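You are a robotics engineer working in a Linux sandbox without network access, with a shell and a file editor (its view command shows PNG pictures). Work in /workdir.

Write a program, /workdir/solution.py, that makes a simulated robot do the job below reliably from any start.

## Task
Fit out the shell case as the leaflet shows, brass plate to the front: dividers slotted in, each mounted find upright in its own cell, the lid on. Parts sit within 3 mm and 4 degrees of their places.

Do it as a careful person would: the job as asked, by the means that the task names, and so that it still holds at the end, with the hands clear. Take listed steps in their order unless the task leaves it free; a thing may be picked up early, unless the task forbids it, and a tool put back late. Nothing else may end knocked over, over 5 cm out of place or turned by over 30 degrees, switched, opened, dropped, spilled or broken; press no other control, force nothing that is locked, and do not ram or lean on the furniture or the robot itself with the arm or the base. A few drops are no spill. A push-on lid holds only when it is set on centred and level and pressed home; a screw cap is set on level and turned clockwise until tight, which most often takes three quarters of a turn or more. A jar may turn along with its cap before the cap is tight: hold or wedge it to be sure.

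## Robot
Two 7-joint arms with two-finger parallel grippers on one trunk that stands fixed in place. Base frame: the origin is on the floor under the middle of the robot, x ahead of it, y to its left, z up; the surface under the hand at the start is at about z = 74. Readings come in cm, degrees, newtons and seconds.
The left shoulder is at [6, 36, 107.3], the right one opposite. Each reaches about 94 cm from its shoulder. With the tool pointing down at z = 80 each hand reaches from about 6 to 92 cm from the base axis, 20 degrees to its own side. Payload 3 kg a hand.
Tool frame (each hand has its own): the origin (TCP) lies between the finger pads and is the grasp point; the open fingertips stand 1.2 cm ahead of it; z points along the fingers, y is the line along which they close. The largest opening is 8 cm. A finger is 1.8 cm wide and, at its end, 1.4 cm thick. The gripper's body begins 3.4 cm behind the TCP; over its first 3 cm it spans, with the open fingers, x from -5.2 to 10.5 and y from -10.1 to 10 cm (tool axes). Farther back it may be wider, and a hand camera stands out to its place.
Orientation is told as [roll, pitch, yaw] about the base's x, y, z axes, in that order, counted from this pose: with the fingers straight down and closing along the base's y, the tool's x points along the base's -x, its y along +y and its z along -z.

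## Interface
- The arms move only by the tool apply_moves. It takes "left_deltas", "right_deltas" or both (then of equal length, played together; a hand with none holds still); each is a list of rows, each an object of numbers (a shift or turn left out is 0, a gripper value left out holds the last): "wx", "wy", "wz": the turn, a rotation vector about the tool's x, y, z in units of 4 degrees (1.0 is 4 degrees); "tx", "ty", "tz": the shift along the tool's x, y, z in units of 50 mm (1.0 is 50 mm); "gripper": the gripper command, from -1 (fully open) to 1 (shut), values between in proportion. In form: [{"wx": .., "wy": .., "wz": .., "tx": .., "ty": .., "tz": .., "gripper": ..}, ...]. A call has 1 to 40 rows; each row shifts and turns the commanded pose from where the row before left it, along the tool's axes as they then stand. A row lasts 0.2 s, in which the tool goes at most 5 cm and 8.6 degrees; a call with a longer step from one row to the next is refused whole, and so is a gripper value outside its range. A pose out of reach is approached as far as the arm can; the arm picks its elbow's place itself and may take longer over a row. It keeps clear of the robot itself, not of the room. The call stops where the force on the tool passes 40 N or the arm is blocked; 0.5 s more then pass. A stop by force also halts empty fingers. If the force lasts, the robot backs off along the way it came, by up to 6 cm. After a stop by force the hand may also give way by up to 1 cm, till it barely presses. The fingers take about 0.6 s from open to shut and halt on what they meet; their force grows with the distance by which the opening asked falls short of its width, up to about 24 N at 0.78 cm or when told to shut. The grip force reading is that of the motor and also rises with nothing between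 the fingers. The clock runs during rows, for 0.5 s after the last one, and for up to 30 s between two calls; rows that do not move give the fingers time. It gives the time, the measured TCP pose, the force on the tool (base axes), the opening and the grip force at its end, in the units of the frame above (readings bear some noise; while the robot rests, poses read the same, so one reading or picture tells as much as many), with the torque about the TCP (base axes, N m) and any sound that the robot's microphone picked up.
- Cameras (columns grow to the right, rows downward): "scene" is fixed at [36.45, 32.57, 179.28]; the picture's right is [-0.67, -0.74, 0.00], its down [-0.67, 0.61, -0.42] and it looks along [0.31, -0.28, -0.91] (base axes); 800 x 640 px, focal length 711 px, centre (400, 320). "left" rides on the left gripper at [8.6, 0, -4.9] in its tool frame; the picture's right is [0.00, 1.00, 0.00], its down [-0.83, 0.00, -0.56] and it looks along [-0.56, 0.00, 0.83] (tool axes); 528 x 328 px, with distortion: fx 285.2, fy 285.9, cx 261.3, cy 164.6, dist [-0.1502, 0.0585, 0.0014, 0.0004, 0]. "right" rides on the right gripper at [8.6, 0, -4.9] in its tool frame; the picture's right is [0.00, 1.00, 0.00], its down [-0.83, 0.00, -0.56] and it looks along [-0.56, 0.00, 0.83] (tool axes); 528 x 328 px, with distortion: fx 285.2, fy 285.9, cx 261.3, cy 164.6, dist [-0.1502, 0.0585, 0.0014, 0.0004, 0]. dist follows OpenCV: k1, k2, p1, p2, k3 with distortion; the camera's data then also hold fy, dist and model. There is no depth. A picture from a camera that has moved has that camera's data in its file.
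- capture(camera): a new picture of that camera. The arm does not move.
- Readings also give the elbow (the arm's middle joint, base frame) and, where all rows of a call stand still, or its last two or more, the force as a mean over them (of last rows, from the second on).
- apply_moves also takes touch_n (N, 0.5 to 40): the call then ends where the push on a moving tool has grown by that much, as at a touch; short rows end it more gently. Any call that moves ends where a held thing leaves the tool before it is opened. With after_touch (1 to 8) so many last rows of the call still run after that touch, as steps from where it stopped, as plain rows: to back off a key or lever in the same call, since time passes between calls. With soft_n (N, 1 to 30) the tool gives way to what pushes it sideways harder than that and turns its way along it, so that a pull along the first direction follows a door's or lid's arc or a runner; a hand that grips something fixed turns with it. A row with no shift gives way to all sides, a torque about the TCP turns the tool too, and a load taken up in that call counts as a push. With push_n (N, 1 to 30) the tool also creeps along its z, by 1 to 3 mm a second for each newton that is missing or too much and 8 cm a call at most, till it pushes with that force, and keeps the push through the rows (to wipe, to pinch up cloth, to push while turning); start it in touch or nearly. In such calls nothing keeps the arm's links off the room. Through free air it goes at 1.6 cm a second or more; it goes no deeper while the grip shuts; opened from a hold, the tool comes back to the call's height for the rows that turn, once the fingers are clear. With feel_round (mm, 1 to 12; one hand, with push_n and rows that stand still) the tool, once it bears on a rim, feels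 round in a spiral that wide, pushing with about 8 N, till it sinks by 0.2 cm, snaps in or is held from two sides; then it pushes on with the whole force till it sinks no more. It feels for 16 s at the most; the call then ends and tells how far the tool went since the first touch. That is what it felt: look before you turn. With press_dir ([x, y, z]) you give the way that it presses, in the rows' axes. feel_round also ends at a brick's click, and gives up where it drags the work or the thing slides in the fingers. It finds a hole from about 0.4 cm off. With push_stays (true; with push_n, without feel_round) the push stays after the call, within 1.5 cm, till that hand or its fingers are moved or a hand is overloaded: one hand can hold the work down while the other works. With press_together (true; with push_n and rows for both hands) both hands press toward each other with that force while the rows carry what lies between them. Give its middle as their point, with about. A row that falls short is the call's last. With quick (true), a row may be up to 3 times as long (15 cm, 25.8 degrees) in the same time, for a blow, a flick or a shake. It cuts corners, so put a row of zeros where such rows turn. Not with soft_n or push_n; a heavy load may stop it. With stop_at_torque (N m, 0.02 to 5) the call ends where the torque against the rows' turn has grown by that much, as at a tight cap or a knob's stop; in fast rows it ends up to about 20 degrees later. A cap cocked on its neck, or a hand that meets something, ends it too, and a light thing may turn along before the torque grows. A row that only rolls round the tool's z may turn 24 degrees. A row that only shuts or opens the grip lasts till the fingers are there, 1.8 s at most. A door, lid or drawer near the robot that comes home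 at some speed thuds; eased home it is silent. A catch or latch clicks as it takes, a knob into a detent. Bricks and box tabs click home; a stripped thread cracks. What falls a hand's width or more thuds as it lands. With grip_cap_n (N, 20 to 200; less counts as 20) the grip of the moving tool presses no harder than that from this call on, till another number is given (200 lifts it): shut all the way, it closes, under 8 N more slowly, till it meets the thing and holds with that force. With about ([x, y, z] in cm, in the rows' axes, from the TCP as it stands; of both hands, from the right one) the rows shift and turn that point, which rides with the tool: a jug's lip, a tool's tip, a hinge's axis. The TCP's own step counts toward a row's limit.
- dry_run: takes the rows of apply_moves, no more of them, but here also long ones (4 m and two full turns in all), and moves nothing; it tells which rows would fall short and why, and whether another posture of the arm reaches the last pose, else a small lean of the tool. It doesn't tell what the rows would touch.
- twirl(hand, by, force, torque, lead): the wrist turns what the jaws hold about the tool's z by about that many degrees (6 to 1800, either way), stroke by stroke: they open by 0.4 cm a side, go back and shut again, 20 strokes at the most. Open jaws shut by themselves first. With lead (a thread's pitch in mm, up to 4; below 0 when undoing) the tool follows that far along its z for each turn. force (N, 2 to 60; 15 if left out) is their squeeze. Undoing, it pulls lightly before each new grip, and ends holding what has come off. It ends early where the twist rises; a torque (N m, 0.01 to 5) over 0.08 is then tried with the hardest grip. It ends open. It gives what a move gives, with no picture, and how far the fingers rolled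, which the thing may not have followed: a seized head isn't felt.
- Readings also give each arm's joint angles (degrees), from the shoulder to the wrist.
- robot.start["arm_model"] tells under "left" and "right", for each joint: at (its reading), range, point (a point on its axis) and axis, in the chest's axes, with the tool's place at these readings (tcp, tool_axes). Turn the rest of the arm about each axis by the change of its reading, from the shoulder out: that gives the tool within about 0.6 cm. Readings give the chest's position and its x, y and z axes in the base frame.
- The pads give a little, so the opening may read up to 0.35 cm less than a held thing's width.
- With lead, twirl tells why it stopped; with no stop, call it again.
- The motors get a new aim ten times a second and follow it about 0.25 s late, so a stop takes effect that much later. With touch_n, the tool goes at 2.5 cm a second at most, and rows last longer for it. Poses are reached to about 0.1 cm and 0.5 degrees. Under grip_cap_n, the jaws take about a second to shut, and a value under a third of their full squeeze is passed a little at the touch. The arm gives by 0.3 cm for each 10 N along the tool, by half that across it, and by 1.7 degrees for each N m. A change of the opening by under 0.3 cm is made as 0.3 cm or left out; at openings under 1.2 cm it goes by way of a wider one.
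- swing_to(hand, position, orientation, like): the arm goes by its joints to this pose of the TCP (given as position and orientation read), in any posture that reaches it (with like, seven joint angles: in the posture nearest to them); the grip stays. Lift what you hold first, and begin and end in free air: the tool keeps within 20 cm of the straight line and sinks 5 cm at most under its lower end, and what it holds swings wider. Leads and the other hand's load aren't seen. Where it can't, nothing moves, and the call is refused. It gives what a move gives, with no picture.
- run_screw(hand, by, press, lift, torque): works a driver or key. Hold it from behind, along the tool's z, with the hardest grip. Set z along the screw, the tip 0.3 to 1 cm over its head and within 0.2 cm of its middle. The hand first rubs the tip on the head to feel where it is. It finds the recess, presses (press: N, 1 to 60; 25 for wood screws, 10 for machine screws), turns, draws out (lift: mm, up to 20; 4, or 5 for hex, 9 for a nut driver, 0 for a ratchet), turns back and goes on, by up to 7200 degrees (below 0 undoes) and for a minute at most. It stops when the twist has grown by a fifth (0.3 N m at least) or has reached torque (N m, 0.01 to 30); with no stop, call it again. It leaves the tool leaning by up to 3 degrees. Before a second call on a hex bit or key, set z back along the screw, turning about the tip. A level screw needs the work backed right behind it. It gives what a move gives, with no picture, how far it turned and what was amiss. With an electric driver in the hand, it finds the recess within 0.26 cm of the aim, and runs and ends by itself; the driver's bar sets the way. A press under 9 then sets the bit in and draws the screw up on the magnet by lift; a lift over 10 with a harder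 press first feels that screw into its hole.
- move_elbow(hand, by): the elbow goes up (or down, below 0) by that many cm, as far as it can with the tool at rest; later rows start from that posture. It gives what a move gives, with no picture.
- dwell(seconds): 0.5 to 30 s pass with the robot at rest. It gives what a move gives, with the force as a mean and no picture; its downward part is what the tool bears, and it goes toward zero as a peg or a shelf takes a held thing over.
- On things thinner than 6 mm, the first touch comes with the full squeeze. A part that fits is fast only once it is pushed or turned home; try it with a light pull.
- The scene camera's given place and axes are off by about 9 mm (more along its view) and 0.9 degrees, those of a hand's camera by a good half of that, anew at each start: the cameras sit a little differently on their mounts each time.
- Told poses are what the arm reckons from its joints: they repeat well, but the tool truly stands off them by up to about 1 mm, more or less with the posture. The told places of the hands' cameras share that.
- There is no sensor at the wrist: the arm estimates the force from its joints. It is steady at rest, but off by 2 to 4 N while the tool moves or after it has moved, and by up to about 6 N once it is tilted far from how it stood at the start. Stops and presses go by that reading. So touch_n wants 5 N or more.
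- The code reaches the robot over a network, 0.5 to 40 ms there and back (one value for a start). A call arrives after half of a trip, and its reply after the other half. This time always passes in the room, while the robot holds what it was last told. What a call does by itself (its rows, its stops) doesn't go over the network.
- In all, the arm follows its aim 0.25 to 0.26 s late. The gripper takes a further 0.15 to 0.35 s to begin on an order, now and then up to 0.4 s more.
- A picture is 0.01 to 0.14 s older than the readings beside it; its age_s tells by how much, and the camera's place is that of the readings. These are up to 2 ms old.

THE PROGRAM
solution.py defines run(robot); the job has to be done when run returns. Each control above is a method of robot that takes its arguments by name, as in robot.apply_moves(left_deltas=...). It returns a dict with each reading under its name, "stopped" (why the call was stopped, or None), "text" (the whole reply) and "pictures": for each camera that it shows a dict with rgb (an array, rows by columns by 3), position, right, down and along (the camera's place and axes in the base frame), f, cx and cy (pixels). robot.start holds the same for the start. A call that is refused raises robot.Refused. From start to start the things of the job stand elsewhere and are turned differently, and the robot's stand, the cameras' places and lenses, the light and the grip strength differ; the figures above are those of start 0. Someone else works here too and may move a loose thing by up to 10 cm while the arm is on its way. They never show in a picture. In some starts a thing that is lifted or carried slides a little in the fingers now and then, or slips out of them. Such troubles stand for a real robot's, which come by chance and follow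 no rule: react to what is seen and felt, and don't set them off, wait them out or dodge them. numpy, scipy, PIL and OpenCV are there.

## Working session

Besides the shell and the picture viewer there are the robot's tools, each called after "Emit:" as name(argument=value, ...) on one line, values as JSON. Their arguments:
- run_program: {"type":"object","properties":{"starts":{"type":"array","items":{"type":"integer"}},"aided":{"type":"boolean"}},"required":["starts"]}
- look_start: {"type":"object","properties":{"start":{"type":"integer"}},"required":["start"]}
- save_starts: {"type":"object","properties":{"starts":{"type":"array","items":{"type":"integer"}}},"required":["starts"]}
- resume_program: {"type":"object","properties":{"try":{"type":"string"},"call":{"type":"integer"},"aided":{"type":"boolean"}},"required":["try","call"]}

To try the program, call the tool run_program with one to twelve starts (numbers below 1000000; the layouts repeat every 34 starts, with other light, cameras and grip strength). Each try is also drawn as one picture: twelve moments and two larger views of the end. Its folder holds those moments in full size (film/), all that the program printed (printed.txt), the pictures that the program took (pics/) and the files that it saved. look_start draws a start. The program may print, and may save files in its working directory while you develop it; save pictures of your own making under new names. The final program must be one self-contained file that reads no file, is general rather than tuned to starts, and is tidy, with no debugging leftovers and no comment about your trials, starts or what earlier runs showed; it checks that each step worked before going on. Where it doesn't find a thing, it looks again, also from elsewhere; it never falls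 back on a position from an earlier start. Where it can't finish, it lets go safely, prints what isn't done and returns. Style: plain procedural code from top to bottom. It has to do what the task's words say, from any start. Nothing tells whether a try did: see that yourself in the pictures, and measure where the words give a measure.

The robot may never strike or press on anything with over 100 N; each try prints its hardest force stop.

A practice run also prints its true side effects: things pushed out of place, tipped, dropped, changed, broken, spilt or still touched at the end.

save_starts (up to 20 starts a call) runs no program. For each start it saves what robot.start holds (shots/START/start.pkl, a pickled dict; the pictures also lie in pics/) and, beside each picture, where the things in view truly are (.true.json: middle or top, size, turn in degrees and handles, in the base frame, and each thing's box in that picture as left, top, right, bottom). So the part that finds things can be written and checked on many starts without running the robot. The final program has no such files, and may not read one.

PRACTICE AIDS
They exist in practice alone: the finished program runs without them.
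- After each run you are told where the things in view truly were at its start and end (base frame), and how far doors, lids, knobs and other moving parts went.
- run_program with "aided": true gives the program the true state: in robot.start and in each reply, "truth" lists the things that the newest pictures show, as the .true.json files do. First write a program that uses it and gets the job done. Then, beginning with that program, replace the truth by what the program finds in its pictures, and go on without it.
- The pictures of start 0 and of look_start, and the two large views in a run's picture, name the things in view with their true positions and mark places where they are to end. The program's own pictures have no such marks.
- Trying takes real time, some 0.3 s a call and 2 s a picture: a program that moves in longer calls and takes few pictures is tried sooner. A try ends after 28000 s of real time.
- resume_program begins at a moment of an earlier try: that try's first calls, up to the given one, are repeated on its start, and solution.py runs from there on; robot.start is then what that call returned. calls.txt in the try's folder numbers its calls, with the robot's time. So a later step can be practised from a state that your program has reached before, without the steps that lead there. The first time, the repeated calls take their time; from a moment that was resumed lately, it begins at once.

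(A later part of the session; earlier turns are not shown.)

```bash
cd /workdir && cat src/f_survey.py src/g_looks.py
```

```text
# ---------------------------------------------------------------- searching the table

WORK_MIDDLE, WORK_HALF = (70.0, 0.0), (30.0, 66.0)


def table_map(view, height, grain):
    """The work area at this height as seen from above: points, colours, and what is in sight."""
    points = plane_points(flat_pose((*WORK_MIDDLE, height)), WORK_HALF, grain)
    return (points, *top_view(view, points))


def is_teal(colours):
    red, green, blue = np.moveaxis(tints(colours), -1, 0)
    return (blue - red > 0.05) & (green - red > 0.05) & (np.abs(blue - green) < 0.09)


def pattern_scores(values, grain, half, patterns, yaws):
    """For each point of a map, how well it matches all patterns of (x, y) at best, and at which yaw."""
    local = plane_points(np.eye(4), (half, half), grain)
    best, best_yaw = np.full(values.shape, -np.inf), np.zeros(values.shape)
    for yaw in yaws:
        x, y, _ = np.moveaxis(local @ turned(UP * yaw), -1, 0)
        score = np.min([cv2.filter2D(values.astype(np.float32), -1, pattern.astype(np.float32),
                                     borderType=cv2.BORDER_CONSTANT) for pattern in patterns(x, y)], 0)
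        best_yaw[score > best], best = yaw, np.maximum(score, best)
    return best, best_yaw


def evenly(mask):
    return mask / mask.sum()


def peaks(scores, points, least, spacing, count):
    """Indices of the highest scores that lie apart from each other."""
    scores, found = scores.copy(), []
    while len(found) < count and scores.max() > least:
        found.append(np.unravel_index(scores.argmax(), scores.shape))
        scores[np.linalg.norm(points - points[found[-1]], axis=-1) < spacing] = -np.inf
    return found


def frame_pattern(x, y):
    beyond = np.maximum(np.abs(x) - CASE_HALF[0], np.abs(y) - CASE_HALF[1])
    return [evenly((beyond < 0.2) & (beyond > -1.8)) - evenly((beyond < -4) | ((beyond > 1.5) & (beyond < 2.5)))]


def spot_frames(view):
    """Rough poses, but for quarter turns, of the teal frames in a view: "case", and "lid" with its knob."""
    points, colours, seen = table_map(view, TABLE + 2.3, 0.4)
    scores, yaws = pattern_scores(is_teal(colours) & seen, 0.4, 19, frame_pattern, range(-90, 90, 3))
    frames = {}
    for index in peaks(scores, points, 0.45, 15, 2):
        pose = flat_pose((*points[index][:2], TABLE), wrapped(yaws[index], 90))
        tint = tints(top_view(view, plane_points(at_height(pose, TABLE + 4), (2.4, 2.4), 0.15))[0])
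        brass = (tint[..., 2] < 0.75 * np.median(tint[..., 2])) & (tint[..., 1] > 0.65 * tint[..., 0])
        frames.setdefault("lid" if brass.mean() > 0.02 else "case", pose)
    return frames


def spot_finds(view):
    """Rough poses of the finds that a view shows, by name."""
    points, colours, seen = table_map(view, TABLE + 2.2, 0.2)
    plain = seen & ~is_teal(colours)
    if plain.sum() < 100:
        return {}
    value = colours.max(-1)
    level = np.percentile(value[plain], 60)
    dark = np.clip((0.57 - value / level) / 0.15, 0, 1) * plain
    radius = np.linalg.norm(plane_points(np.eye(4), (3.2, 3.2), 0.2), axis=-1)

    def mean(values, inner, outer):
        return cv2.filter2D(values.astype(np.float32), -1, evenly((radius >= inner) & (radius < outer)))

    shell = mean(colours * (1.02 - dark)[..., None], 0, 1) / mean(1.02 - dark, 0, 1)[..., None]
    looks = np.dstack([tints(shell), shell.max(-1) / level, mean(dark, 1.1, 2.1), mean(dark, 2.6, 3.1)])
    misses = [(looks - FIND_LOOKS[name]) / LOOKS_SPREAD / (1.7 if "glass" in name else 1) for name in FINDS]
    likeness = np.dstack([-np.minimum(miss ** 2, LOOKS_MOST).sum(-1) for miss in misses])
    likeness[mean(seen, 0, 1.7) < 0.95] = -99
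    likeness[likeness < likeness.max(-1, keepdims=True) - 3] = -99
    found = {}
    for name, scores in zip(FINDS, np.moveaxis(likeness, -1, 0)):
        for index in peaks(scores, points, -13, 3, 3):
            pose = flat_pose((*points[index][:2], TABLE + BOARD_THICK))
            width = pixels_for(view, pose, 1.2)
            pose, share, _ = fit_outline([view], pose, round_outline(name), (0, 0, 0, 1, 1, 0),
                                         (width, width / 2, width / 4 + 2), slack=width / (3 if "scallop" in name else 6))
            score = scores[np.linalg.norm((points - pose[:3, 3])[..., :2], axis=-1) < 0.35].max(initial=-99)
            view.setdefault("dbg", []).append((name, pose, share, score, 0)); view["looks"] = looks, points
            if share + score / 50 > 0.55:
                found[name] = pose
                break
    return found


def pixels_for(view, pose, length):
    return length * view["focal"][0] / np.linalg.norm(pose[:3, 3] - view["pose"][:3, 3])


def divider_patterns(kind):
    def patterns(x, y):
        beyond = np.abs(y) - DIVIDER_LENGTH[kind] / 2
        line, ends = (np.abs(x) < 0.35) & (beyond < 0), (np.abs(x) < 0.35) & (np.abs(beyond - 1.2) < 0.9)
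        return [evenly(line) - 0.7 * evenly((beyond < 0) & (np.abs(x - side) < 0.3)) - 0.3 * evenly(ends)
                for side in (-2.4, 2.4)]
    return patterns


def spot_dividers(view, kind):
    """Poses of the dividers of a kind that stand upright in their holders, the nearest first."""
    points, colours, seen = table_map(view, TABLE + 2.4, 0.25)
    grey = np.where(seen, np.clip((0.125 - warmth(colours)) / 0.04, 0, 1) * (warmth(colours) > 0) - 0.5, 0)
    matches = {each: pattern_scores(grey, 0.25, 14, divider_patterns(each), np.arange(-90, 90, 2.0))
               for each in DIVIDER_LENGTH}
    scores, yaws = matches[kind]
    best = np.max([match[0] for match in matches.values()], 0)
    tried, found = [], []
    for index in peaks(best, points, 0.75, 3.5, 14):
        pose = flat_pose((*points[index][:2], TABLE + BOARD_THICK), yaws[index])
        if any(abs((inverse(other) @ pose)[0, 3]) < 2.5 and apart(other, pose)[0] < 15 for other in tried):
            continue
        tried.append(pose)
        width = pixels_for(view, pose, 1.2)
        pose, share, _ = fit_outline([view], pose, divider_outline(kind), (0, 0, 2, 1, 1, 0), (width, width / 2, 3, 2))
        if scores[index] == best[index] and share > 0.6 and beyond_edge(world["case"], CASE_HALF, pose[:3, 3]) > 0:
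            found.append(pose)
    return sorted(found, key=lambda pose: pose[0, 3])


# ---------------------------------------------------------------- looking for things

def look_from(hand, pose):
    """A view from a pose, with empty fingers opened out of its way."""
    travel(hand, pose)
    if world["holding"] != hand and reading(hand, "finger_gap") < MAX_GAP - 0.3:
        set_gap(hand, MAX_GAP)
    return look(hand)


def look_from_afar(hand, point, distance, yaw=0.0, lean=12.0):
    """A view of a point, from as far over it as the arm reaches."""
    pose = looking_at(point, distance, yaw, lean)
    back = unit((SHOULDER[hand] - pose[:3, 3]) * (1, 1, 0))
    for _ in range(60):
        if spare_reach(hand, pose) > 1.5:
            break
        pose = shifted(pose, 0.7 * back)
    return look_from(hand, pose)


def look_from_above(hand, point):
    """A close view straight down on a point."""
    poses = [tool_pose((*point[:2], TABLE + 15), yaw, 22) @ pose_of(-CAMERA_PLACE) for yaw in range(-180, 180, 15)]
    yaw = tool_angles(hand, world["aim"][hand])[1]
    return look_from(hand, min(poses, key=lambda pose: abs(tool_angles(hand, pose)[1] - yaw)
                               + 1000 * max(0, 2 - spare_reach(hand, pose))))


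def seek(what, hand, point, spot, distance=34.0):
    """Looks at a point, then round it, then all over the table, till spot(view) finds something."""
    near = [(hand, point + offset) for offset in ((0, 0, 0), (-6, 7, 0), (4, -7, 0))]
    far = sorted((np.array([x, y, TABLE]) for x in (60, 80) for y in (-48, -24, -1, 24, 48)),
                 key=lambda place: np.linalg.norm(place - point))
    for camera, place in near + [(nearer_hand(place), place) for place in far]:
        found = spot(look_from_afar(camera, place, distance))
        if found is not None:
            return found
    raise Trouble(f"{what} is nowhere to be seen")


def case_in(view):
    """The case's pose, if the view shows it well."""
    outline = shut_case_outline if world["shut"] else case_outline
    view["screens"] = seated_dividers()
    fits = [fit_outline([view], world["case"], outline, ON_TABLE, (20, 12, 6, 3, 2))]
    if fits[0][1] < 0.7:
        fits += [fit_outline([view], rough, outline, ON_TABLE, (20, 12, 6, 3, 2))
                 for what, rough in spot_frames(view).items() if what == "case" or world["shut"]]
    pose, share, doubt = max(fits, key=lambda fit: fit[1])
    return pose if share > 0.5 and doubt.max() < 0.15 else None


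def see_case(hand):
    world["case"] = seek("the case", hand, world["case"][:3, 3] + (-1, 0, 2), case_in, 28)


def check_case(view, outline=case_outline):
    """Brings the case's pose up to date from a close view; tells whether it is about where it was."""
    view["screens"] = view.get("screens", []) + seated_dividers()
    pose, share, _ = fit_outline([view], world["case"], outline, (0, 0, 0.2, 0.1, 0.1, 0), (10, 5, 3, 2))
    print("   check_case", view["n"], ps(inverse(world["case"]) @ pose), round(share, 2))
    if share < 0.5 or apart(pose, world["case"])[0] > 0.4:
        return False
    world["case"] = pose
    return True


def lid_in(view, otherwise=None):
    """The lid's pose, if the view shows it well."""
    rough = spot_frames(view).get("lid")
    if rough is None:
        return otherwise
    on_case = beyond_edge(world["case"], CASE_HALF, rough[:3, 3]) < 0
    guesses = [rough @ flat_pose(UP * (CASE_HEIGHT - LID_LIP / 2 if on_case else BOARD_THICK), turn) for turn in (0, 90)]
    fits = [fit_outline([view], fit_outline([view], guess, lid_outline, ON_TABLE, (20, 12, 6))[0],
                        lid_outline, (0.7, 0.7, 1, 1, 1, 0.3), (6, 3, 2)) for guess in guesses]
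    pose, share, doubt = max(fits, key=lambda fit: fit[1])
    return pose if share > 0.55 and doubt[3:].max() < 0.15 else otherwise


def slot_pose(slot):
    _, place, yaw = slot
    return world["case"] @ flat_pose((*place, CASE_FLOOR), yaw)


def divider_box(kind, pose):
    return (nudged(pose, (0, 0, 0, 0, 0, DIVIDER_HEIGHT / 2)),
            (DIVIDER_THICK / 2, DIVIDER_LENGTH[kind] / 2, DIVIDER_HEIGHT / 2))


def seated_dividers():
    return [divider_box(slot[0], slot_pose(slot)) for slot in world["slotted"]]


def calibrate(hand):
    """Finds how the hand's camera truly sits and how it tints colours, from views of the empty case."""
    turn = -SIDE[hand] * 90
    for _ in range(3):
        rough = seek("the case", hand, world["case"][:3, 3], lambda view: spot_frames(view).get("case"))
        views = [look_from_afar(hand, rough[:3, 3] + (x, y, 2), distance, yaw, lean) for x, y, distance, yaw, lean in
                 ((-3, 0, 25, 0, 12), (1, 0, 21, 0, -18), (-5, 0, 16, turn / 3, 0),
                  (0, -turn / 30, 25, turn, 10), (0, 0, 21, turn * 1.4, -15))]
        spread = (0.6, 0.6, 0.6, 0.5, 0.5, 0.5)
        case = fit_outline(views[:1], rough, case_outline, ON_TABLE, (30, 20, 12, 6))[0]
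        case = fit_outline(views, case, case_outline, ON_TABLE, (14, 8, 4), spread)[0]
        world["case"], share, _ = fit_outline(views, case, empty_case_outline, ON_TABLE, (2, 1.5), spread)
        print("calibrate", hand, round(share, 2), world["mount"][hand], ps(world["case"]))
        if share > 0.75:
            colours, seen = top_view(views[0], plane_points(shifted(world["case"], UP * CASE_FLOOR), (6, 7), 0.3))
            gains = FELT / np.median(colours[seen], 0)
            world["gains"][hand] = np.float32(gains / gains.mean())
            return world["case"]
        world["mount"][hand] = np.zeros(6)
    raise Trouble("the case cannot be made out")


def match_arms(cases):
    """Makes both arms reckon alike, from where each of them has seen the case."""
    if np.less(apart(*cases.values()), (0.8, 1.2)).all():
        world["case"] = flat_pose(np.mean([case[:3, 3] for case in cases.values()], 0),
                                  np.mean([yaw_of(case) for case in cases.values()]))
        for hand, case in cases.items():
            world["skew"][hand] = world["case"] @ inverse(case)
            world["aim"][hand] = world["skew"][hand] @ world["aim"][hand]


def beside_case(hand):
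    """The middle of the stretch of table on the hand's side of the case."""
    return world["case"][:3, 3] + (0, SIDE[hand] * (CASE_HALF[1] + BOARD_HALF[1] + 4), 0)


def note_finds(view):
    """Notes the loose finds that a view shows, and gives them."""
    seen = {name: pose for name, pose in spot_finds(view).items() if name not in world["placed"]}
    world["finds"].update(seen)
    return seen


def survey(hand):
    """Notes the board on the hand's side of the case, and the loose finds that show round it."""
    def board_in(view):
        note_finds(view)
        world["lid"] = lid_in(view, world["lid"])
        guesses = [world["boards"][hand]] if hand in world["boards"] else []
        for kind in DIVIDER_LENGTH:
            pair = [pose for pose in spot_dividers(view, kind) if SIDE[hand] * (pose - world["case"])[1, 3] > 0]
            if len(pair) == 2 and world["stock"].setdefault(kind, hand) == hand:
                guesses = [at_height(nudged(pair[0], (0, 0, 0, -HOLDERS_AHEAD[0], 0, 0)), TABLE)]
        for guess in guesses:
            pose, share, _ = fit_outline([view], guess, board_outline, (0, 0, 0.3, 0.3, 0.3, 0), (8, 4, 2))
            print("   board", view["n"], ps(guess), ps(pose), round(share, 2))
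            if share > 0.3:
                return pose
        return None

    middle = world["boards"][hand][:3, 3] if hand in world["boards"] else beside_case(hand)
    world["boards"][hand] = seek(f"the {hand} board", hand, middle + (-4, 0, 0), board_in, 40)


def hand_points(gap):
    """Points on the outside of the fingers, the gripper's body and its camera, in tool axes."""
    finger = [(x, side * (gap / 2 + y), z) for side in (-1, 1) for x in (-0.9, 0, 0.9)
              for y, z in ((0, 1.2), (0.7, 1.2), (1.4, 1.2), (1.4, -0.6), (1.95, -1.5), (2.5, -2.4))]
    body = [(x, y, -3.4) for x in (-2, 2) for y in range(-10, 11, 2)]
    return np.array(finger + body + [(x, y, -4.6) for x in (-5.2, 7.2, 9, 11) for y in (-2.2, 0, 2.2)])


def room_round(tool, gap, but):
    """How far the open hand at this pose stays from the table's things, but for the one it takes."""
    points = carried(tool, hand_points(gap))
    bodies = [(np.linalg.norm((points - pose[:3, 3])[:, :2], axis=1) - 2.05, TABLE + 3.4)
              for name, pose in world["finds"].items() if name != but]
    bodies += [(beyond_edge(world["case"], CASE_HALF, points), TABLE + CASE_HEIGHT),
               (beyond_edge(world["lid"], CASE_HALF, points), world["lid"][2, 3] + LID_TOP)]
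    bodies += [(beyond_edge(nudged(board, (0, 0, 0, ahead, 0, 0)), HOLDER_HALF, points), TABLE + 3.4)
               for board in world["boards"].values() for ahead in HOLDERS_AHEAD if but not in DIVIDER_LENGTH]
    over_boards = min(np.maximum(beyond_edge(board, BOARD_HALF, points), points[:, 2] - TABLE - BOARD_THICK).min()
                      for board in world["boards"].values())
    if over_boards < 0.1 or points[:, 2].min() < TABLE + 0.1:
        return -1.0
    return min(np.maximum(level, points[:, 2] - top).min() for level, top in bodies)


# ---------------------------------------------------------------- sliding things

def shove(hand, face, distance, gap=7.0):
    """Slides a thing along the face's x axis with open fingers, their tips at the face's middle; tells how far."""
    way = np.sign(distance) * face[:3, 0]
    for lean in np.arange(0, -17, -1.0):
        start = shifted(face @ tool_pose((0, 0, 0), 0, lean) @ pose_of((0, 0, -FINGERTIP)), -1.7 * way)
        end = shifted(start, (abs(distance) + 0.8) * way)
        if min(spare_reach(hand, pose) for pose in (start, end)) > 0.7:
            break
    set_gap(hand, gap)
    gone = 0.0
    if (travel(hand, at_height(start, CLEAR - 2)) and move(hand, shifted(start, UP), step=0.5, touch_n=TOUCH)
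            and creep(hand, start, step=0.5)):
        move(hand, shifted(world["aim"][hand], (end - start)[:3, 3]), step=SLIDE_STEP, touch_n=25)
        st(hand, "shoved")
        gone = max((tool_now(hand) - start)[:3, 3] @ way - 0.8, 0)
        move(hand, shifted(world["aim"][hand], -0.8 * way), step=0.4)
    rise(hand, CLEAR)
    return np.sign(distance) * gone


def slide_case(distance):
    """Slides the case by its front wall: away from the robot, or toward it below 0."""
    hand = nearer_hand(world["case"][:3, 3])
    wall = CASE_HALF[0] if distance > 0 else CASE_INSIDE[0]
    for _ in range(3):
        see_case(hand)
        before = world["case"]
        face = nudged(before, (0, 0, 0, -wall, 0, CASE_HEIGHT - 1.5 - (distance > 0)))
        world["case"] = nudged(before, (0, 0, 0, shove(hand, face, distance), 0, 0))
        see_case(hand)
        gone = (world["case"] - before)[0, 3]
        world["drawn"]["case"] -= gone
        print("case slid", ps(world["case"]), world["drawn"])
        if abs(distance) - abs(gone) < 0.5:
            return
        distance -= gone


def slide_board(hand, distance):
    """Pulls a board nearer by its front divider, or pushes it back by its front edge."""
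    survey(hand)
    before = world["boards"][hand]
    if distance < 0:
        gone = shove(hand, nudged(before, (0, 0, 0, HOLDERS_AHEAD[0] + DIVIDER_THICK / 2, 0, BOARD_THICK + 1.3)), distance, 5.0)
    else:
        gone = shove(hand, nudged(before, (0, 0, 0, -BOARD_HALF[0], 0, 0.35)), distance)
    world["boards"][hand] = nudged(before, (0, 0, 0, gone, 0, 0))
    survey(hand)
    world["drawn"][hand] += before[0, 3] - world["boards"][hand][0, 3]
    print("board slid", hand, ps(before), ps(world["boards"][hand]), world["drawn"])
```

```bash
cd /workdir && cat src/h_dividers.py src/j_lid.py
```

```text
# ---------------------------------------------------------------- the dividers

def half_turned(pose, turn):
    return pose @ flat_pose((0, 0, 0), turn)


def ways_into_slot(slot, pose):
    """Hands, grips and turns that take a divider from a pose to a slot, the best first."""
    kind = slot[0]
    ways = []
    for hand, flip, height, turn in product(SIDE, (0, 180), DIVIDER_GRIPS, (0, 180)):
        hold = tool_pose((0, END_AHEAD - DIVIDER_LENGTH[kind] / 2, height), 90)
        pick, place = half_turned(pose, flip) @ hold, half_turned(slot_pose(slot), turn) @ hold
        spare = min(spare_reach(hand, pick), spare_reach(hand, place))
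        if spare > 0.6:
            swing = abs(tool_angles(hand, pick)[1] - tool_angles(hand, place)[1])
            merit = min(room_round(pick, DIVIDER_GAP, kind), 0.3) - height / 10 - swing / 5000 + min(spare, 2) / 50
            ways.append((merit, hand, half_turned(pose, flip), hold, turn))
    return sorted(ways, key=lambda way: -way[0])


def draw_board_near(kind):
    """Pulls a board nearer till a hand reaches its far divider from straight above."""
    hand = world["stock"][kind]
    slot = next(slot for slot in reversed(SLOTS) if slot[0] == kind)
    for _ in range(3):
        for distance in np.arange(0, MOST_PULL, 0.5):
            if ways_into_slot(slot, nudged(world["boards"][hand], (0, 0, 0, HOLDERS_AHEAD[1] + 0.2 - distance, 0, BOARD_THICK))):
                break
        if distance == 0:
            return
        slide_board(hand, -distance - 0.6)


def locate_divider(kind):
    hand = world["stock"][kind]
    holders = carried(world["boards"][hand], (HOLDERS_AHEAD[0], 0, 2))

    def nearest(view):
        note_finds(view)
        world["lid"] = lid_in(view, world["lid"])
        return next(iter(spot_dividers(view, kind)), None)

    return seek(f"a {kind} divider", hand, holders + (-2, 0, 0), nearest, 30)


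def take_divider(hand, kind, pose, hold):
    """Grips a divider and lifts it from its holders; tells whether it is in the hand."""
    set_gap(hand, DIVIDER_GAP)
    travel(hand, pose @ pose_of((0, -2, 4.5)) @ hold)
    view = look(hand)
    seen = fit_outline([view], pose, divider_outline(kind), (0, 0, 0.5, 0.3, 0.3, 0), (12, 6))[0]
    seen, share, _ = fit_outline([view], seen, end_outline(kind, ANY_CHANGE), (0, 0, 0.5, 0.3, 0.3, 0), (4, 2))
    print("   hover", view["n"], ps(inverse(pose) @ seen), round(share, 2), _)
    if share < 0.5 or apart(seen, pose)[0] > 0.7:
        return False
    if move(hand, seen @ pose_of(UP * 2.5) @ hold, seen @ hold, step=0.5, touch_n=TOUCH):
        settle(hand, seen @ hold)
        gap = set_gap(hand, 0); st(hand, "gripped")
        if 0.2 < gap < 0.6:
            return rise(hand, seen[2, 3] + hold[2, 3] + 1.5, step=0.3) and rise(hand, DIVIDER_CARRY)
        set_gap(hand, DIVIDER_GAP)
    rise(hand, CLEAR)
    return False


def hover_over_case(hand, goal, height, screens):
    """Carries a part to the pose that goal() gives, and looks whether the case still stands there."""
    for _ in range(3):
        travel(hand, at_height(goal(), height), height, step=3)
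        view = look(hand)
        view["screens"] = screens(view["tool"])
        if check_case(view):
            return
        see_case(hand)
    raise Trouble("the case cannot be made out")


def gauge_divider(hand, slot, turn, hold):
    """Stands the held divider on top of a wall, which levels it; gives the tool's pose on it."""
    kind, place, yaw = slot

    def on_wall():
        tops = [world["case"] @ flat_pose((*side * np.sign(place) * np.add(CASE_HALF, CASE_INSIDE) / 2, CASE_HEIGHT), yaw + turn)
                for side in (-1, 1)]
        return max(tops, key=lambda top: spare_reach(hand, top @ hold)) @ hold

    hover_over_case(hand, on_wall, DIVIDER_CARRY, lambda tool: [divider_box(kind, tool @ inverse(hold))])
    if move(hand, shifted(on_wall(), 0.3 * UP), step=0.3, touch_n=TOUCH):
        move(hand, shifted(on_wall(), -0.8 * UP), step=0.1, touch_n=TOUCH)
    view = look(hand)
    rests = view["tool"] @ inverse(hold); print("   on wall", ps(inverse(on_wall() @ inverse(hold)) @ rests), world["reply"]["stopped"] is not None)
    rests = flat_pose((*rests[:2, 3], TABLE + CASE_HEIGHT), yaw_of(rests))
    held, share, _ = fit_outline([view], rests, end_outline(kind, MORE_TEAL), (0, 0, 0.5, 0.15, 0.5, 0), (30, 10, 3, 2))
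    print("   held", view["n"], ps(inverse(rests) @ held), round(share, 2), _)
    rise(hand, view["tool"][2, 3] + 0.8, step=0.4)
    return inverse(held) @ view["tool"]


def lower_divider(hand, slot, turn, hold):
    """Lets one end into its slot, then the other, and slides the divider down; tells whether it is home."""
    def stage(height, back=0.0, slant=0.0):
        """The tool with the divider raised, drawn back from the wall at its -y end, and its other end lifted."""
        end = pose_of((0, -DIVIDER_LENGTH[slot[0]] / 2, 0))
        return half_turned(slot_pose(slot), turn) @ end @ pose_of((0, back, height), turned((slant, 0, 0))) @ inverse(end) @ hold

    above, inside = CASE_DEPTH + 0.5, CASE_DEPTH - 0.55
    hover_over_case(hand, lambda: stage(above, 0.15, 3), stage(above, 0.15, 3)[2, 3],
                    lambda tool: [divider_box(slot[0], tool @ inverse(hold))])
    settle(hand, stage(above, 0.15, 3), 0.035)
    for goal in (stage(inside, 0.15, 3), stage(inside, -0.04, 3), stage(inside, -0.04)):
        ok = creep(hand, goal)
        if ok: settle(hand, goal, 0.035, 2)
        print("   step", ps(hold @ inverse(stage(0)) @ tool_now(hand) @ inverse(hold)), reading(hand, "wrist_force"), ok)
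        if not ok:
            return False
    creep(hand, stage(-0.2))
    print("   step", ps(hold @ inverse(stage(0)) @ tool_now(hand) @ inverse(hold)), reading(hand, "wrist_force"))
    return (tool_now(hand) - stage(0))[2, 3] < 0.25


def seat_divider(hand, slot, turn, hold):
    """Puts the held divider into its slots and lets it go."""
    for _ in range(5):
        hold = gauge_divider(hand, slot, turn, hold)
        if lower_divider(hand, slot, turn, hold):
            set_gap(hand, DIVIDER_GAP)
            rise(hand, CLEAR, step=0.5)
            return
        look(hand); pt(slot[0])
        rise(hand, DIVIDER_CARRY + 1.5, step=0.3)
    raise Trouble(f"a {slot[0]} divider does not go into its slots")


def slot_divider(slot):
    kind = slot[0]
    for _ in range(6):
        ways = ways_into_slot(slot, locate_divider(kind))
        if not ways:
            raise Trouble(f"a {kind} divider is out of reach")
        merit, hand, pose, hold, turn = ways[0]
        print("divider", slot, hand, "merit %.2f" % merit, ps(pose), hold[2, 3], turn)
        try:
            if take_divider(hand, kind, pose, hold):
                seat_divider(hand, slot, turn, hold)
                world["slotted"].append(slot)
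                see_case(hand); print("RESULT divider", ps(world["case"])); pt(kind)
                return
        except Slipped:
            continue
    raise Trouble(f"a {kind} divider does not go into its slots")


# ---------------------------------------------------------------- the lid

def lid_seat(turn=0):
    return world["case"] @ flat_pose((0, 0, CASE_HEIGHT - LID_LIP), turn)


def lid_frame(pose):
    """The four bars of the lid's frame, as boxes."""
    return [(pose @ pose_of(outward * (CASE_HALF[k] - LID_FRAME / 2) + UP * LID_TOP / 2),
             np.abs(outward) * LID_FRAME / 2 + along * CASE_HALF[1 - k] + UP * LID_TOP / 2) for k, outward, along in walls()]


def ways_onto_case(pose):
    """Hands, grips and turns that take the lid to the case, the best first; the camera looks from a corner."""
    ways = []
    for hand, yaw, turn in product(SIDE, (48, -48, 132, -132), (0, 180)):
        hold = tool_pose(UP * KNOB_GRIP, yaw)
        pick, place = pose @ hold, lid_seat(turn) @ hold
        if min(spare_reach(hand, pick), spare_reach(hand, place)) > 0.7:
            yaws = [tool_angles(hand, each)[1] for each in (pick, place)]
            ways.append((abs(yaws[0] - yaws[1]) + abs(yaws[1]) / 5, hand, hold, turn))
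    return sorted(ways, key=lambda way: way[0])


def take_lid(hand, pose, hold):
    """Grips the lid's knob and lifts it; tells whether it is in the hand."""
    set_gap(hand, 4)
    travel(hand, pose @ pose_of(UP * 4.5) @ hold)
    view = look(hand)
    seen, share, _ = fit_outline([view], pose, lid_outline, (0.1, 0.1, 0.5, 0.3, 0.3, 0.05), (12, 6, 3, 2))
    print("   hover", view["n"], ps(inverse(pose) @ seen), round(share, 2), _); pt("glazed")
    if share < 0.5 or apart(seen, pose)[0] > 0.7:
        return False
    if move(hand, seen @ pose_of(UP * 2.5) @ hold, seen @ hold, step=0.5, touch_n=TOUCH):
        settle(hand, seen @ hold)
        gap = set_gap(hand, 0); st(hand, "gripped")
        if 1.4 < gap < 2.1:
            return rise(hand, LID_CARRY, step=0.5)
        set_gap(hand, 4)
    rise(hand, CLEAR)
    return False


def lid_in_hand(view, hold):
    """The pose of the held lid, which may have slid down in the fingers."""
    fits = [fit_outline([view], view["tool"] @ inverse(shifted(hold, UP * slid)), lid_outline,
                        (1, 1, 2, 0.3, 0.3, 0.3), (24, 12, 6, 3, 2)) for slid in (0, -0.5, -1, 0.5, 1, 1.5)]
    held, share, _ = max(fits, key=lambda fit: fit[1])
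    print("   held", view["n"], ps(hold @ inverse(view["tool"]) @ held), round(share, 2), _); pt("glazed")
    return held


def line_up_lid(hand, turn, hold):
    """Holds the lid just over the case and measures both through its glass; gives the tool's pose on it."""
    for _ in range(3):
        travel(hand, at_height(lid_seat(turn) @ hold, LID_CARRY), LID_CARRY, step=2)
        hold = inverse(lid_in_hand(look(hand), hold)) @ tool_now(hand)
        move(hand, shifted(lid_seat(turn), UP * (LID_LIP + 0.7)) @ hold, step=0.4, touch_n=TOUCH)
        view = look(hand)
        held = lid_in_hand(view, hold)
        hold, view["screens"] = inverse(held) @ view["tool"], lid_frame(held)
        if check_case(view, grid_outline):
            break
        see_case(OTHER[hand])
    return hold


def lower_lid(hand, turn, hold):
    """Presses the held lid down into the case; tells whether it went home."""
    seat = lid_seat(turn) @ hold
    above = shifted(seat, UP * (LID_LIP + 0.2))
    move(hand, above, step=0.3, touch_n=TOUCH)
    settle(hand, above, 0.035)
    ok = creep(hand, shifted(seat, -0.3 * UP), 0.2)
    st(hand, "lid down %s %s" % (ok, ps(inverse(lid_seat(turn)) @ tool_now(hand) @ inverse(hold))))
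    return (tool_now(hand) - seat)[2, 3] < 0.2


def put_lid_on():
    for _ in range(5):
        side = nearer_hand(world["lid"][:3, 3])
        world["lid"] = seek("the lid", side, world["lid"][:3, 3], lid_in, 28)
        off = inverse(lid_seat()) @ world["lid"]; print("lid at", ps(off))
        if np.all(np.abs(off[:3, 3]) < (0.5, 0.5, 0.2)) and tilt_of(off) < 0.7 and abs(wrapped(yaw_of(off), 180)) < 2:
            world["shut"] = True
            return
        ways = ways_onto_case(world["lid"])
        if not ways:
            raise Trouble("the lid is out of reach")
        _, hand, hold, turn = ways[0]
        try:
            if take_lid(hand, world["lid"], hold):
                for _ in range(3):
                    hold = line_up_lid(hand, turn, hold)
                    if lower_lid(hand, turn, hold):
                        break
                set_gap(hand, 4)
                rise(hand, CLEAR + 2)
                world["lid"] = lid_seat()
        except Slipped:
            world["lid"] = at_height(pose_of(world["slipped_at"]), TABLE)
    raise Trouble("the lid is not on")
```

```bash
cd /workdir && cat e19.py; echo ------------; cat e21.py; cat rs.py chk.py rel.py mkstate.py ed.py
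```

```text
def fits_cell(name, tool, gap, margin=0.08):
    c=carried(tool,[(x,y,0) for x in (-0.88,0.88) for y in (-gap/2-1.52,gap/2+1.52)])
    return beyond_edge(cell_pose(name),(2.9-margin,3.3-margin),c).max()<0
def drag2(name,pose,target,mode,size,turn=0):
    cell=cell_pose(name)
    start=flat_pose((*pose[:2,3],cell[2,3]),yaw_of(pose)); goal=flat_pose((*target[:2],cell[2,3]),yaw_of(pose)+turn)
    d=(inverse(start)@goal)[:3,3]; ang=heading(d); d=unit(d); H=CASE_DEPTH+FINGERTIP+0.3
    for s in np.arange(size,-1,-0.05):
        if mode=="centre": gap=0.1; holds=[tool_pose((0,0,H),y) for y in (0,180)]
        if mode=="behind": gap=0.1; holds=[tool_pose(-d*(0.88+s)+UP*H,ang+y) for y in (0,180)]
        if mode=="straddle": gap=2*s; holds=[tool_pose((0,0,H),ang+y) for y in (90,-90)]
        if mode=="sx": gap=2*s; holds=[tool_pose((0,0,H),y) for y in (90,-90)]
        if mode=="sy": gap=2*s; holds=[tool_pose((0,0,H),y) for y in (0,180)]
        if all(fits_cell(name,e@holds[0],gap) for e in (start,goal)): break
    gap=max(gap,0.1)
    hand,hold=max(product(SIDE,holds),key=lambda way:min(spare_reach(way[0],e@way[1]) for e in (start,goal)))
    travel(hand,shifted(start@hold,UP)); set_gap(hand,gap)
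    move(hand,start@hold,step=0.3,touch_n=TOUCH); settle(hand,start@hold)
    move(hand,at_height(world["aim"][hand],cell[2,3]+2.5+FINGERTIP),step=0.3,touch_n=TOUCH)
    move(hand,at_height(world["aim"][hand],cell[2,3]+1.5+FINGERTIP),step=0.1,touch_n=TOUCH)
    pressed=inverse(start)@tool_now(hand)
    move(hand,shifted(world["aim"][hand],-0.3*UP),step=0.15)
    f=reading(hand,"wrist_force")
    if turn:
        count=8*int(np.ceil(abs(turn)/1.5)); a=world["aim"][hand]
        way=[shifted(a@flat_pose((0,0,0),-turn*k/count),a[:3,1]*0.3*np.sin(np.radians(45*k))) for k in range(1,count+1)]
        move(hand,*way,rest=2,touch_n=JAM)
    slide_fingers(hand,goal@pressed)
    move(hand,shifted(world["aim"][hand],0.8*UP),step=0.15); rise(hand,FIND_CARRY)
    return hand,"s %.2f tips %.2f F %s"%(s,pressed[2,3]-1.2,f)
def run(robot):
  try:
    begin(robot, STATE)
    name="pink scallop"; hand="left"
    pose=see_in_cell(hand,name)
    k=0
    for mode,size,turns in (("straddle",0.8,[0]*8),("behind",0.7,[0]*8),("centre",0,[0]*4),("straddle",1.1,[0]*6),("sy",0.9,[4,-4,4]),("sx",0.9,[-4,4,-4])):
      for turn in turns:
        k+=1
        a=np.radians([180,0,90,270,45,225,135,315][k%8]); target=carried(cell_pose(name),np.array([np.cos(a),np.sin(a),0])*0.2*(turn==0))
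        if turn: target=pose[:3,3]+0.01
        hand,txt=drag2(name,pose,target,mode,size,turn)
        new=see_in_cell(hand,name)
        R=inverse(cell_pose(name))[:3,:3]
        print("RES",mode,txt,"at",(inverse(cell_pose(name))@pose)[:2,3],"want",(R@(target-pose[:3,3]))[:2],turn,"got",(R@(new-pose)[:3,3])[:2],"%.1f"%wrapped(yaw_of(new)-yaw_of(pose)))
        pose=new
  except Exception:
    import traceback; traceback.print_exc(file=__import__("sys").stdout)
  print("\n"*2500)
------------
def finger_room(name, point, way):
    """How far from a point, along a level way, a finger's pad may stand in the find's cell."""
    flare = FINGER_FLARE * (CASE_DEPTH - MOUNT_HEIGHT - FINGER_STRAIGHT) * (name in STEEP)
    distances = np.arange(0, 2.6, 0.02)
    fits = np.ones(len(distances), bool)
    for side, (pose, half, thick) in product((-1, 1), ((cell_pose(name), CELL_HALF, FINGER_THICK), (world["case"], CASE_INSIDE, FINGER_THICK + flare))):
        fits &= beyond_edge(pose, half, point + np.outer(distances + thick, way) + side * FINGER_HALF * np.cross(UP, way)) < -0.1
    return distances[fits].max(initial=0)
def finger_place(name, pose, way):
    """How far from a find's middle, along a level way, a pad bears well: on a dome's flank, or beside a steep shell."""
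    way = way @ pose[:3, :3]
    if name in STEEP:
        return (shell_corners(name) @ way).max() + 0.12 + 0.08 * ("whelk" in name)
    return 0.8 + 0.3 * way[0] * (name.split()[-1] in HINGE)
def press(name,start,goal,hold_of,gap):
    H=CASE_DEPTH+FINGERTIP+0.3
    holds=[hold_of(H,y) for y in (90,-90)]
    hand,hold=max(product(SIDE,holds),key=lambda way:min(spare_reach(way[0],e@way[1]) for e in (start,goal)))
    travel(hand,shifted(start@hold,UP)); set_gap(hand,gap)
    move(hand,start@hold,step=0.3,touch_n=TOUCH); settle(hand,start@hold)
    ok=creep(hand,at_height(start@hold,start[2,3]+2.4+FINGERTIP),0.5)
    if ok: move(hand,at_height(world["aim"][hand],start[2,3]+0.7+FINGERTIP),step=0.1,touch_n=TOUCH)
    pressed=inverse(start)@tool_now(hand)
    move(hand,shifted(world["aim"][hand],(0.15 if "whelk" in name and pressed[2,3]>2.7 or not ok else -0.3)*UP),step=0.15)
    return hand,pressed
def push(name,pose,target,extra=0):
    cell=cell_pose(name)
    start=flat_pose((*pose[:2,3],cell[2,3]),yaw_of(pose)); shift=(target-start[:3,3])*(1,1,0); shift=shift+extra*unit(shift)
    goal=shifted(start,shift)
    opts=[]
    for k in range(-60,61,4):
        d=turned(UP*k)@unit(shift)
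        need,room=finger_place(name,start,-d),finger_room(name,start[:3,3],-d)
        front=finger_room(name,goal[:3,3],d)
        short=max(0,need-room)+max(0,finger_place(name,start,d)+0.1-front)
        opts.append((np.cos(np.radians(k))-2*short,k,d,min(need,room),front,short))
    _,k,d,back,front,short=max(opts,key=lambda o:o[0])
    dl=d@start[:3,:3]
    hand,pressed=press(name,start,goal,lambda H,y:tool_pose(dl*(front-back)/2+UP*H,heading(dl)+y),back+front)
    f=reading(hand,"wrist_force")
    slide_fingers(hand,goal@pressed); s=world["reply"]["stopped"]
    move(hand,shifted(world["aim"][hand],0.8*UP),step=0.15); rise(hand,FIND_CARRY)
    return hand,"k %3d b %.2f f %.2f sh %.2f tips %.2f %s F %s"%(k,back,front,short,pressed[2,3]-1.2,"J" if s else " ",f)
def twist(name,pose,turn,mode):
    cell=cell_pose(name)
    start=flat_pose((*pose[:2,3],cell[2,3]),yaw_of(pose)); goal=nudged(start,(0,0,turn,0,0,0))
    opts=[]
    for a in ([90] if name not in STEEP else range(0,180,4)):
        d=turned(UP*a)@start[:3,0]
        need=[finger_place(name,start,s*d) for s in (-1,1)]; room=[finger_room(name,start[:3,3],s*d) for s in (-1,1)]
        opts.append((min(np.subtract(room,need)),a,d,need))
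    spare,a,d,need=max(opts,key=lambda o:o[0])
    dl=d@start[:3,:3]; mid=dl*(need[1]-need[0])/2+(0.3*(name.split()[-1] in HINGE),0,0)
    hand,pressed=press(name,start,goal,lambda H,y:tool_pose(mid+UP*H,heading(dl)+y),sum(need))
    ok=stir(hand,turn,np.clip(spare,0.1,0.35))
    slide_fingers(hand,goal@pressed)
    move(hand,shifted(world["aim"][hand],0.8*UP),step=0.15); rise(hand,FIND_CARRY)
    return hand,"a %3d spare %.2f gap %.2f tips %.2f %s F"%(a,spare,sum(need),pressed[2,3]-1.2," " if ok else "J")
def run(robot):
  try:
    begin(robot, STATE)
    k=0
    for name in ("green sea glass","blue sea glass","beige whelk","brown cockle","purple scallop"):
      hand=nearer_hand(cell_pose(name)[:3,3]); pose=see_in_cell(hand,name)
      for turn in ([0]*5+[4,-4,-4,4] if name in STEEP else [0]*3+[4,-4,-4,4]):
        k+=1
        a=np.radians([180,0,90,270,45,225,135,315,20,200,110][k%11]); target=carried(cell_pose(name),np.array([np.cos(a),np.sin(a),0])*0.22*(turn==0))
        if turn: target=pose[:3,3]
        hand,txt=twist(name,pose,turn,0) if turn else push(name,pose,target)
        new=see_in_cell(hand,name)
        R=inverse(cell_pose(name))[:3,:3]
        print("RES",name[:7].replace(" ","_"),txt," at want",(R@(target-pose[:3,3]))[:2],turn,"got")
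        pose=new
  except Exception:
    import traceback; traceback.print_exc(file=__import__("sys").stdout)
  print("\n"*2500)
"""summary of runs: python3 rs.py 035 [-v]"""
import sys,glob,re
for r in sorted(glob.glob('/workdir/runs/%s*'%sys.argv[1])):
    L=[l.rstrip() for l in open(r+'/printed.txt') if l.strip()]
    print('==',r.split('/')[-1],' '.join('%s:%s'%(l.split()[1],l.split()[3]) for l in L if l.startswith('MARK')), '| relays',sum(l.startswith('relay') for l in L),'drags',sum('dragged' in l for l in L),'div',sum(l.startswith('divider') for l in L),'gauges',sum('on wall' in l for l in L),'lid',sum('lid down' in l for l in L))
    for i,l in enumerate(L):
        if l.startswith(('EVENT','Stopped')): print('  ',l[:175].replace("stopped in row","row").replace("; the commanded pose is now the measured one",""))
        if l.startswith('Traceback'): print('\n'.join(L[i:][-7:]))
"""errors of the finds by truth: chk.py RUNGLOB.."""
import pickle,glob,sys,re,numpy as np
from dv import FINDS,wrapped
def errors(T):
    D=[t for t in T if 'divider' in t['name'] and abs(t['foot_top_z'][0]-75.2)<0.1]; C=[t for t in T if t['name']=='shell case']
    cen=np.mean([t['centre'][:2] for t in (D if len(D)==4 else [])+C],0)
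    yaws=[wrapped(t['yaw'],90) for t in D+C]; yaw=np.mean(yaws)
    R=np.array([[np.cos(np.radians(yaw)),-np.sin(np.radians(yaw))],[np.sin(np.radians(yaw)),np.cos(np.radians(yaw))]])
    out={}
    for t in T:
        n=t['name'].replace('mounted ','')
        if n in FINDS:
            r,c=divmod(FINDS.index(n),3)
            e=R.T@(np.array(t['centre'][:2])-cen)-((1-r)*6.2,(1-c)*7)
            out[n]=(*e,wrapped(t['yaw']+90-yaw,72 if 'star' in n or 'dollar' in n else 360))
    return out,yaw
if __name__=='__main__':
  for r in sorted(sum([glob.glob('/workdir/runs/%s*'%a) for a in sys.argv[1:]],[])):
    try: A,ya=errors(pickle.load(open(r+'/m_checked.pkl','rb'))['world']['truth']); B,yb=errors(pickle.load(open(r+'/m_end.pkl','rb'))['world']['truth'])
    except Exception as e: print(r,'-',e); continue
    M={}
    for l in open(r+'/printed.txt'):
        m=re.match(r'\s+CELL (.*) (\d+) \[(\S+) (\S+) \S+ \| y (\S+)',l)
        if m: M[m[1]]=tuple(map(float,m.groups()[2:]))
    print('==',r,ya,yb)
    for n in FINDS: print('  %-18s'%n,*['%5.2f %5.2f %5.1f |'%(X[n]) if n in X else ' '*17+' |' for X in (M,A,B)])
import re,sys,numpy as np
C=[];
for l in open(sys.argv[1]+'/printed.txt'):
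    m=re.match(r'\s+CELL (.*) (\d+) \[(\S+) (\S+) \S+ \| y (\S+)',l)
    if m: C.append(np.array(list(map(float,m.groups()[2:]))))
    m=re.match(r'RES (\S+) (.*?) F.* want \[\s*(\S+)\s+(\S+)\s*\] (\S+) got',l)
    if m:
        w=np.array([float(m[3]),float(m[4]),float(m[5])]); g=C[-1]-C[-2]
        print('%-9s %s from %5.2f %5.2f %5.1f want %5.2f %5.2f %4.1f err %5.2f %5.2f %5.1f'%(m[1],m[2],*C[-2],*w,*(g-w)))
import sys,pickle,base64,zlib,glob
r=glob.glob('/workdir/runs/%s*'%sys.argv[1])[0]; t=sys.argv[2]
d=pickle.load(open('%s/%s.pkl'%(r,t if t[0]=='v' and t[1].isdigit() else 'm_'+t),'rb'))
d={'world':{k:v for k,v in d['world'].items() if k!='truth'},'call':d['call']}
open('/workdir/state.py','w').write('STATE = %r\n'%base64.b64encode(zlib.compress(pickle.dumps(d))).decode())
print(r.split('/')[-1],'call',d['call'])
def sub(f,a,b,n=1):
    s=open('/workdir/src/'+f).read(); assert a in s,(f,a); open('/workdir/src/'+f,'w').write(s.replace(a,b,n))
def func(f,name,new):
    """replace a top-level function"""
    import re
    s=open('/workdir/src/'+f).read()
    m=re.search(r'^def %s\(.*?(?=^\n\n\S|\Z)'%name,s,re.S|re.M); assert m,(f,name)
    open('/workdir/src/'+f,'w').write(s[:m.start()]+new.strip('\n')+'\n'+s[m.end():])
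```

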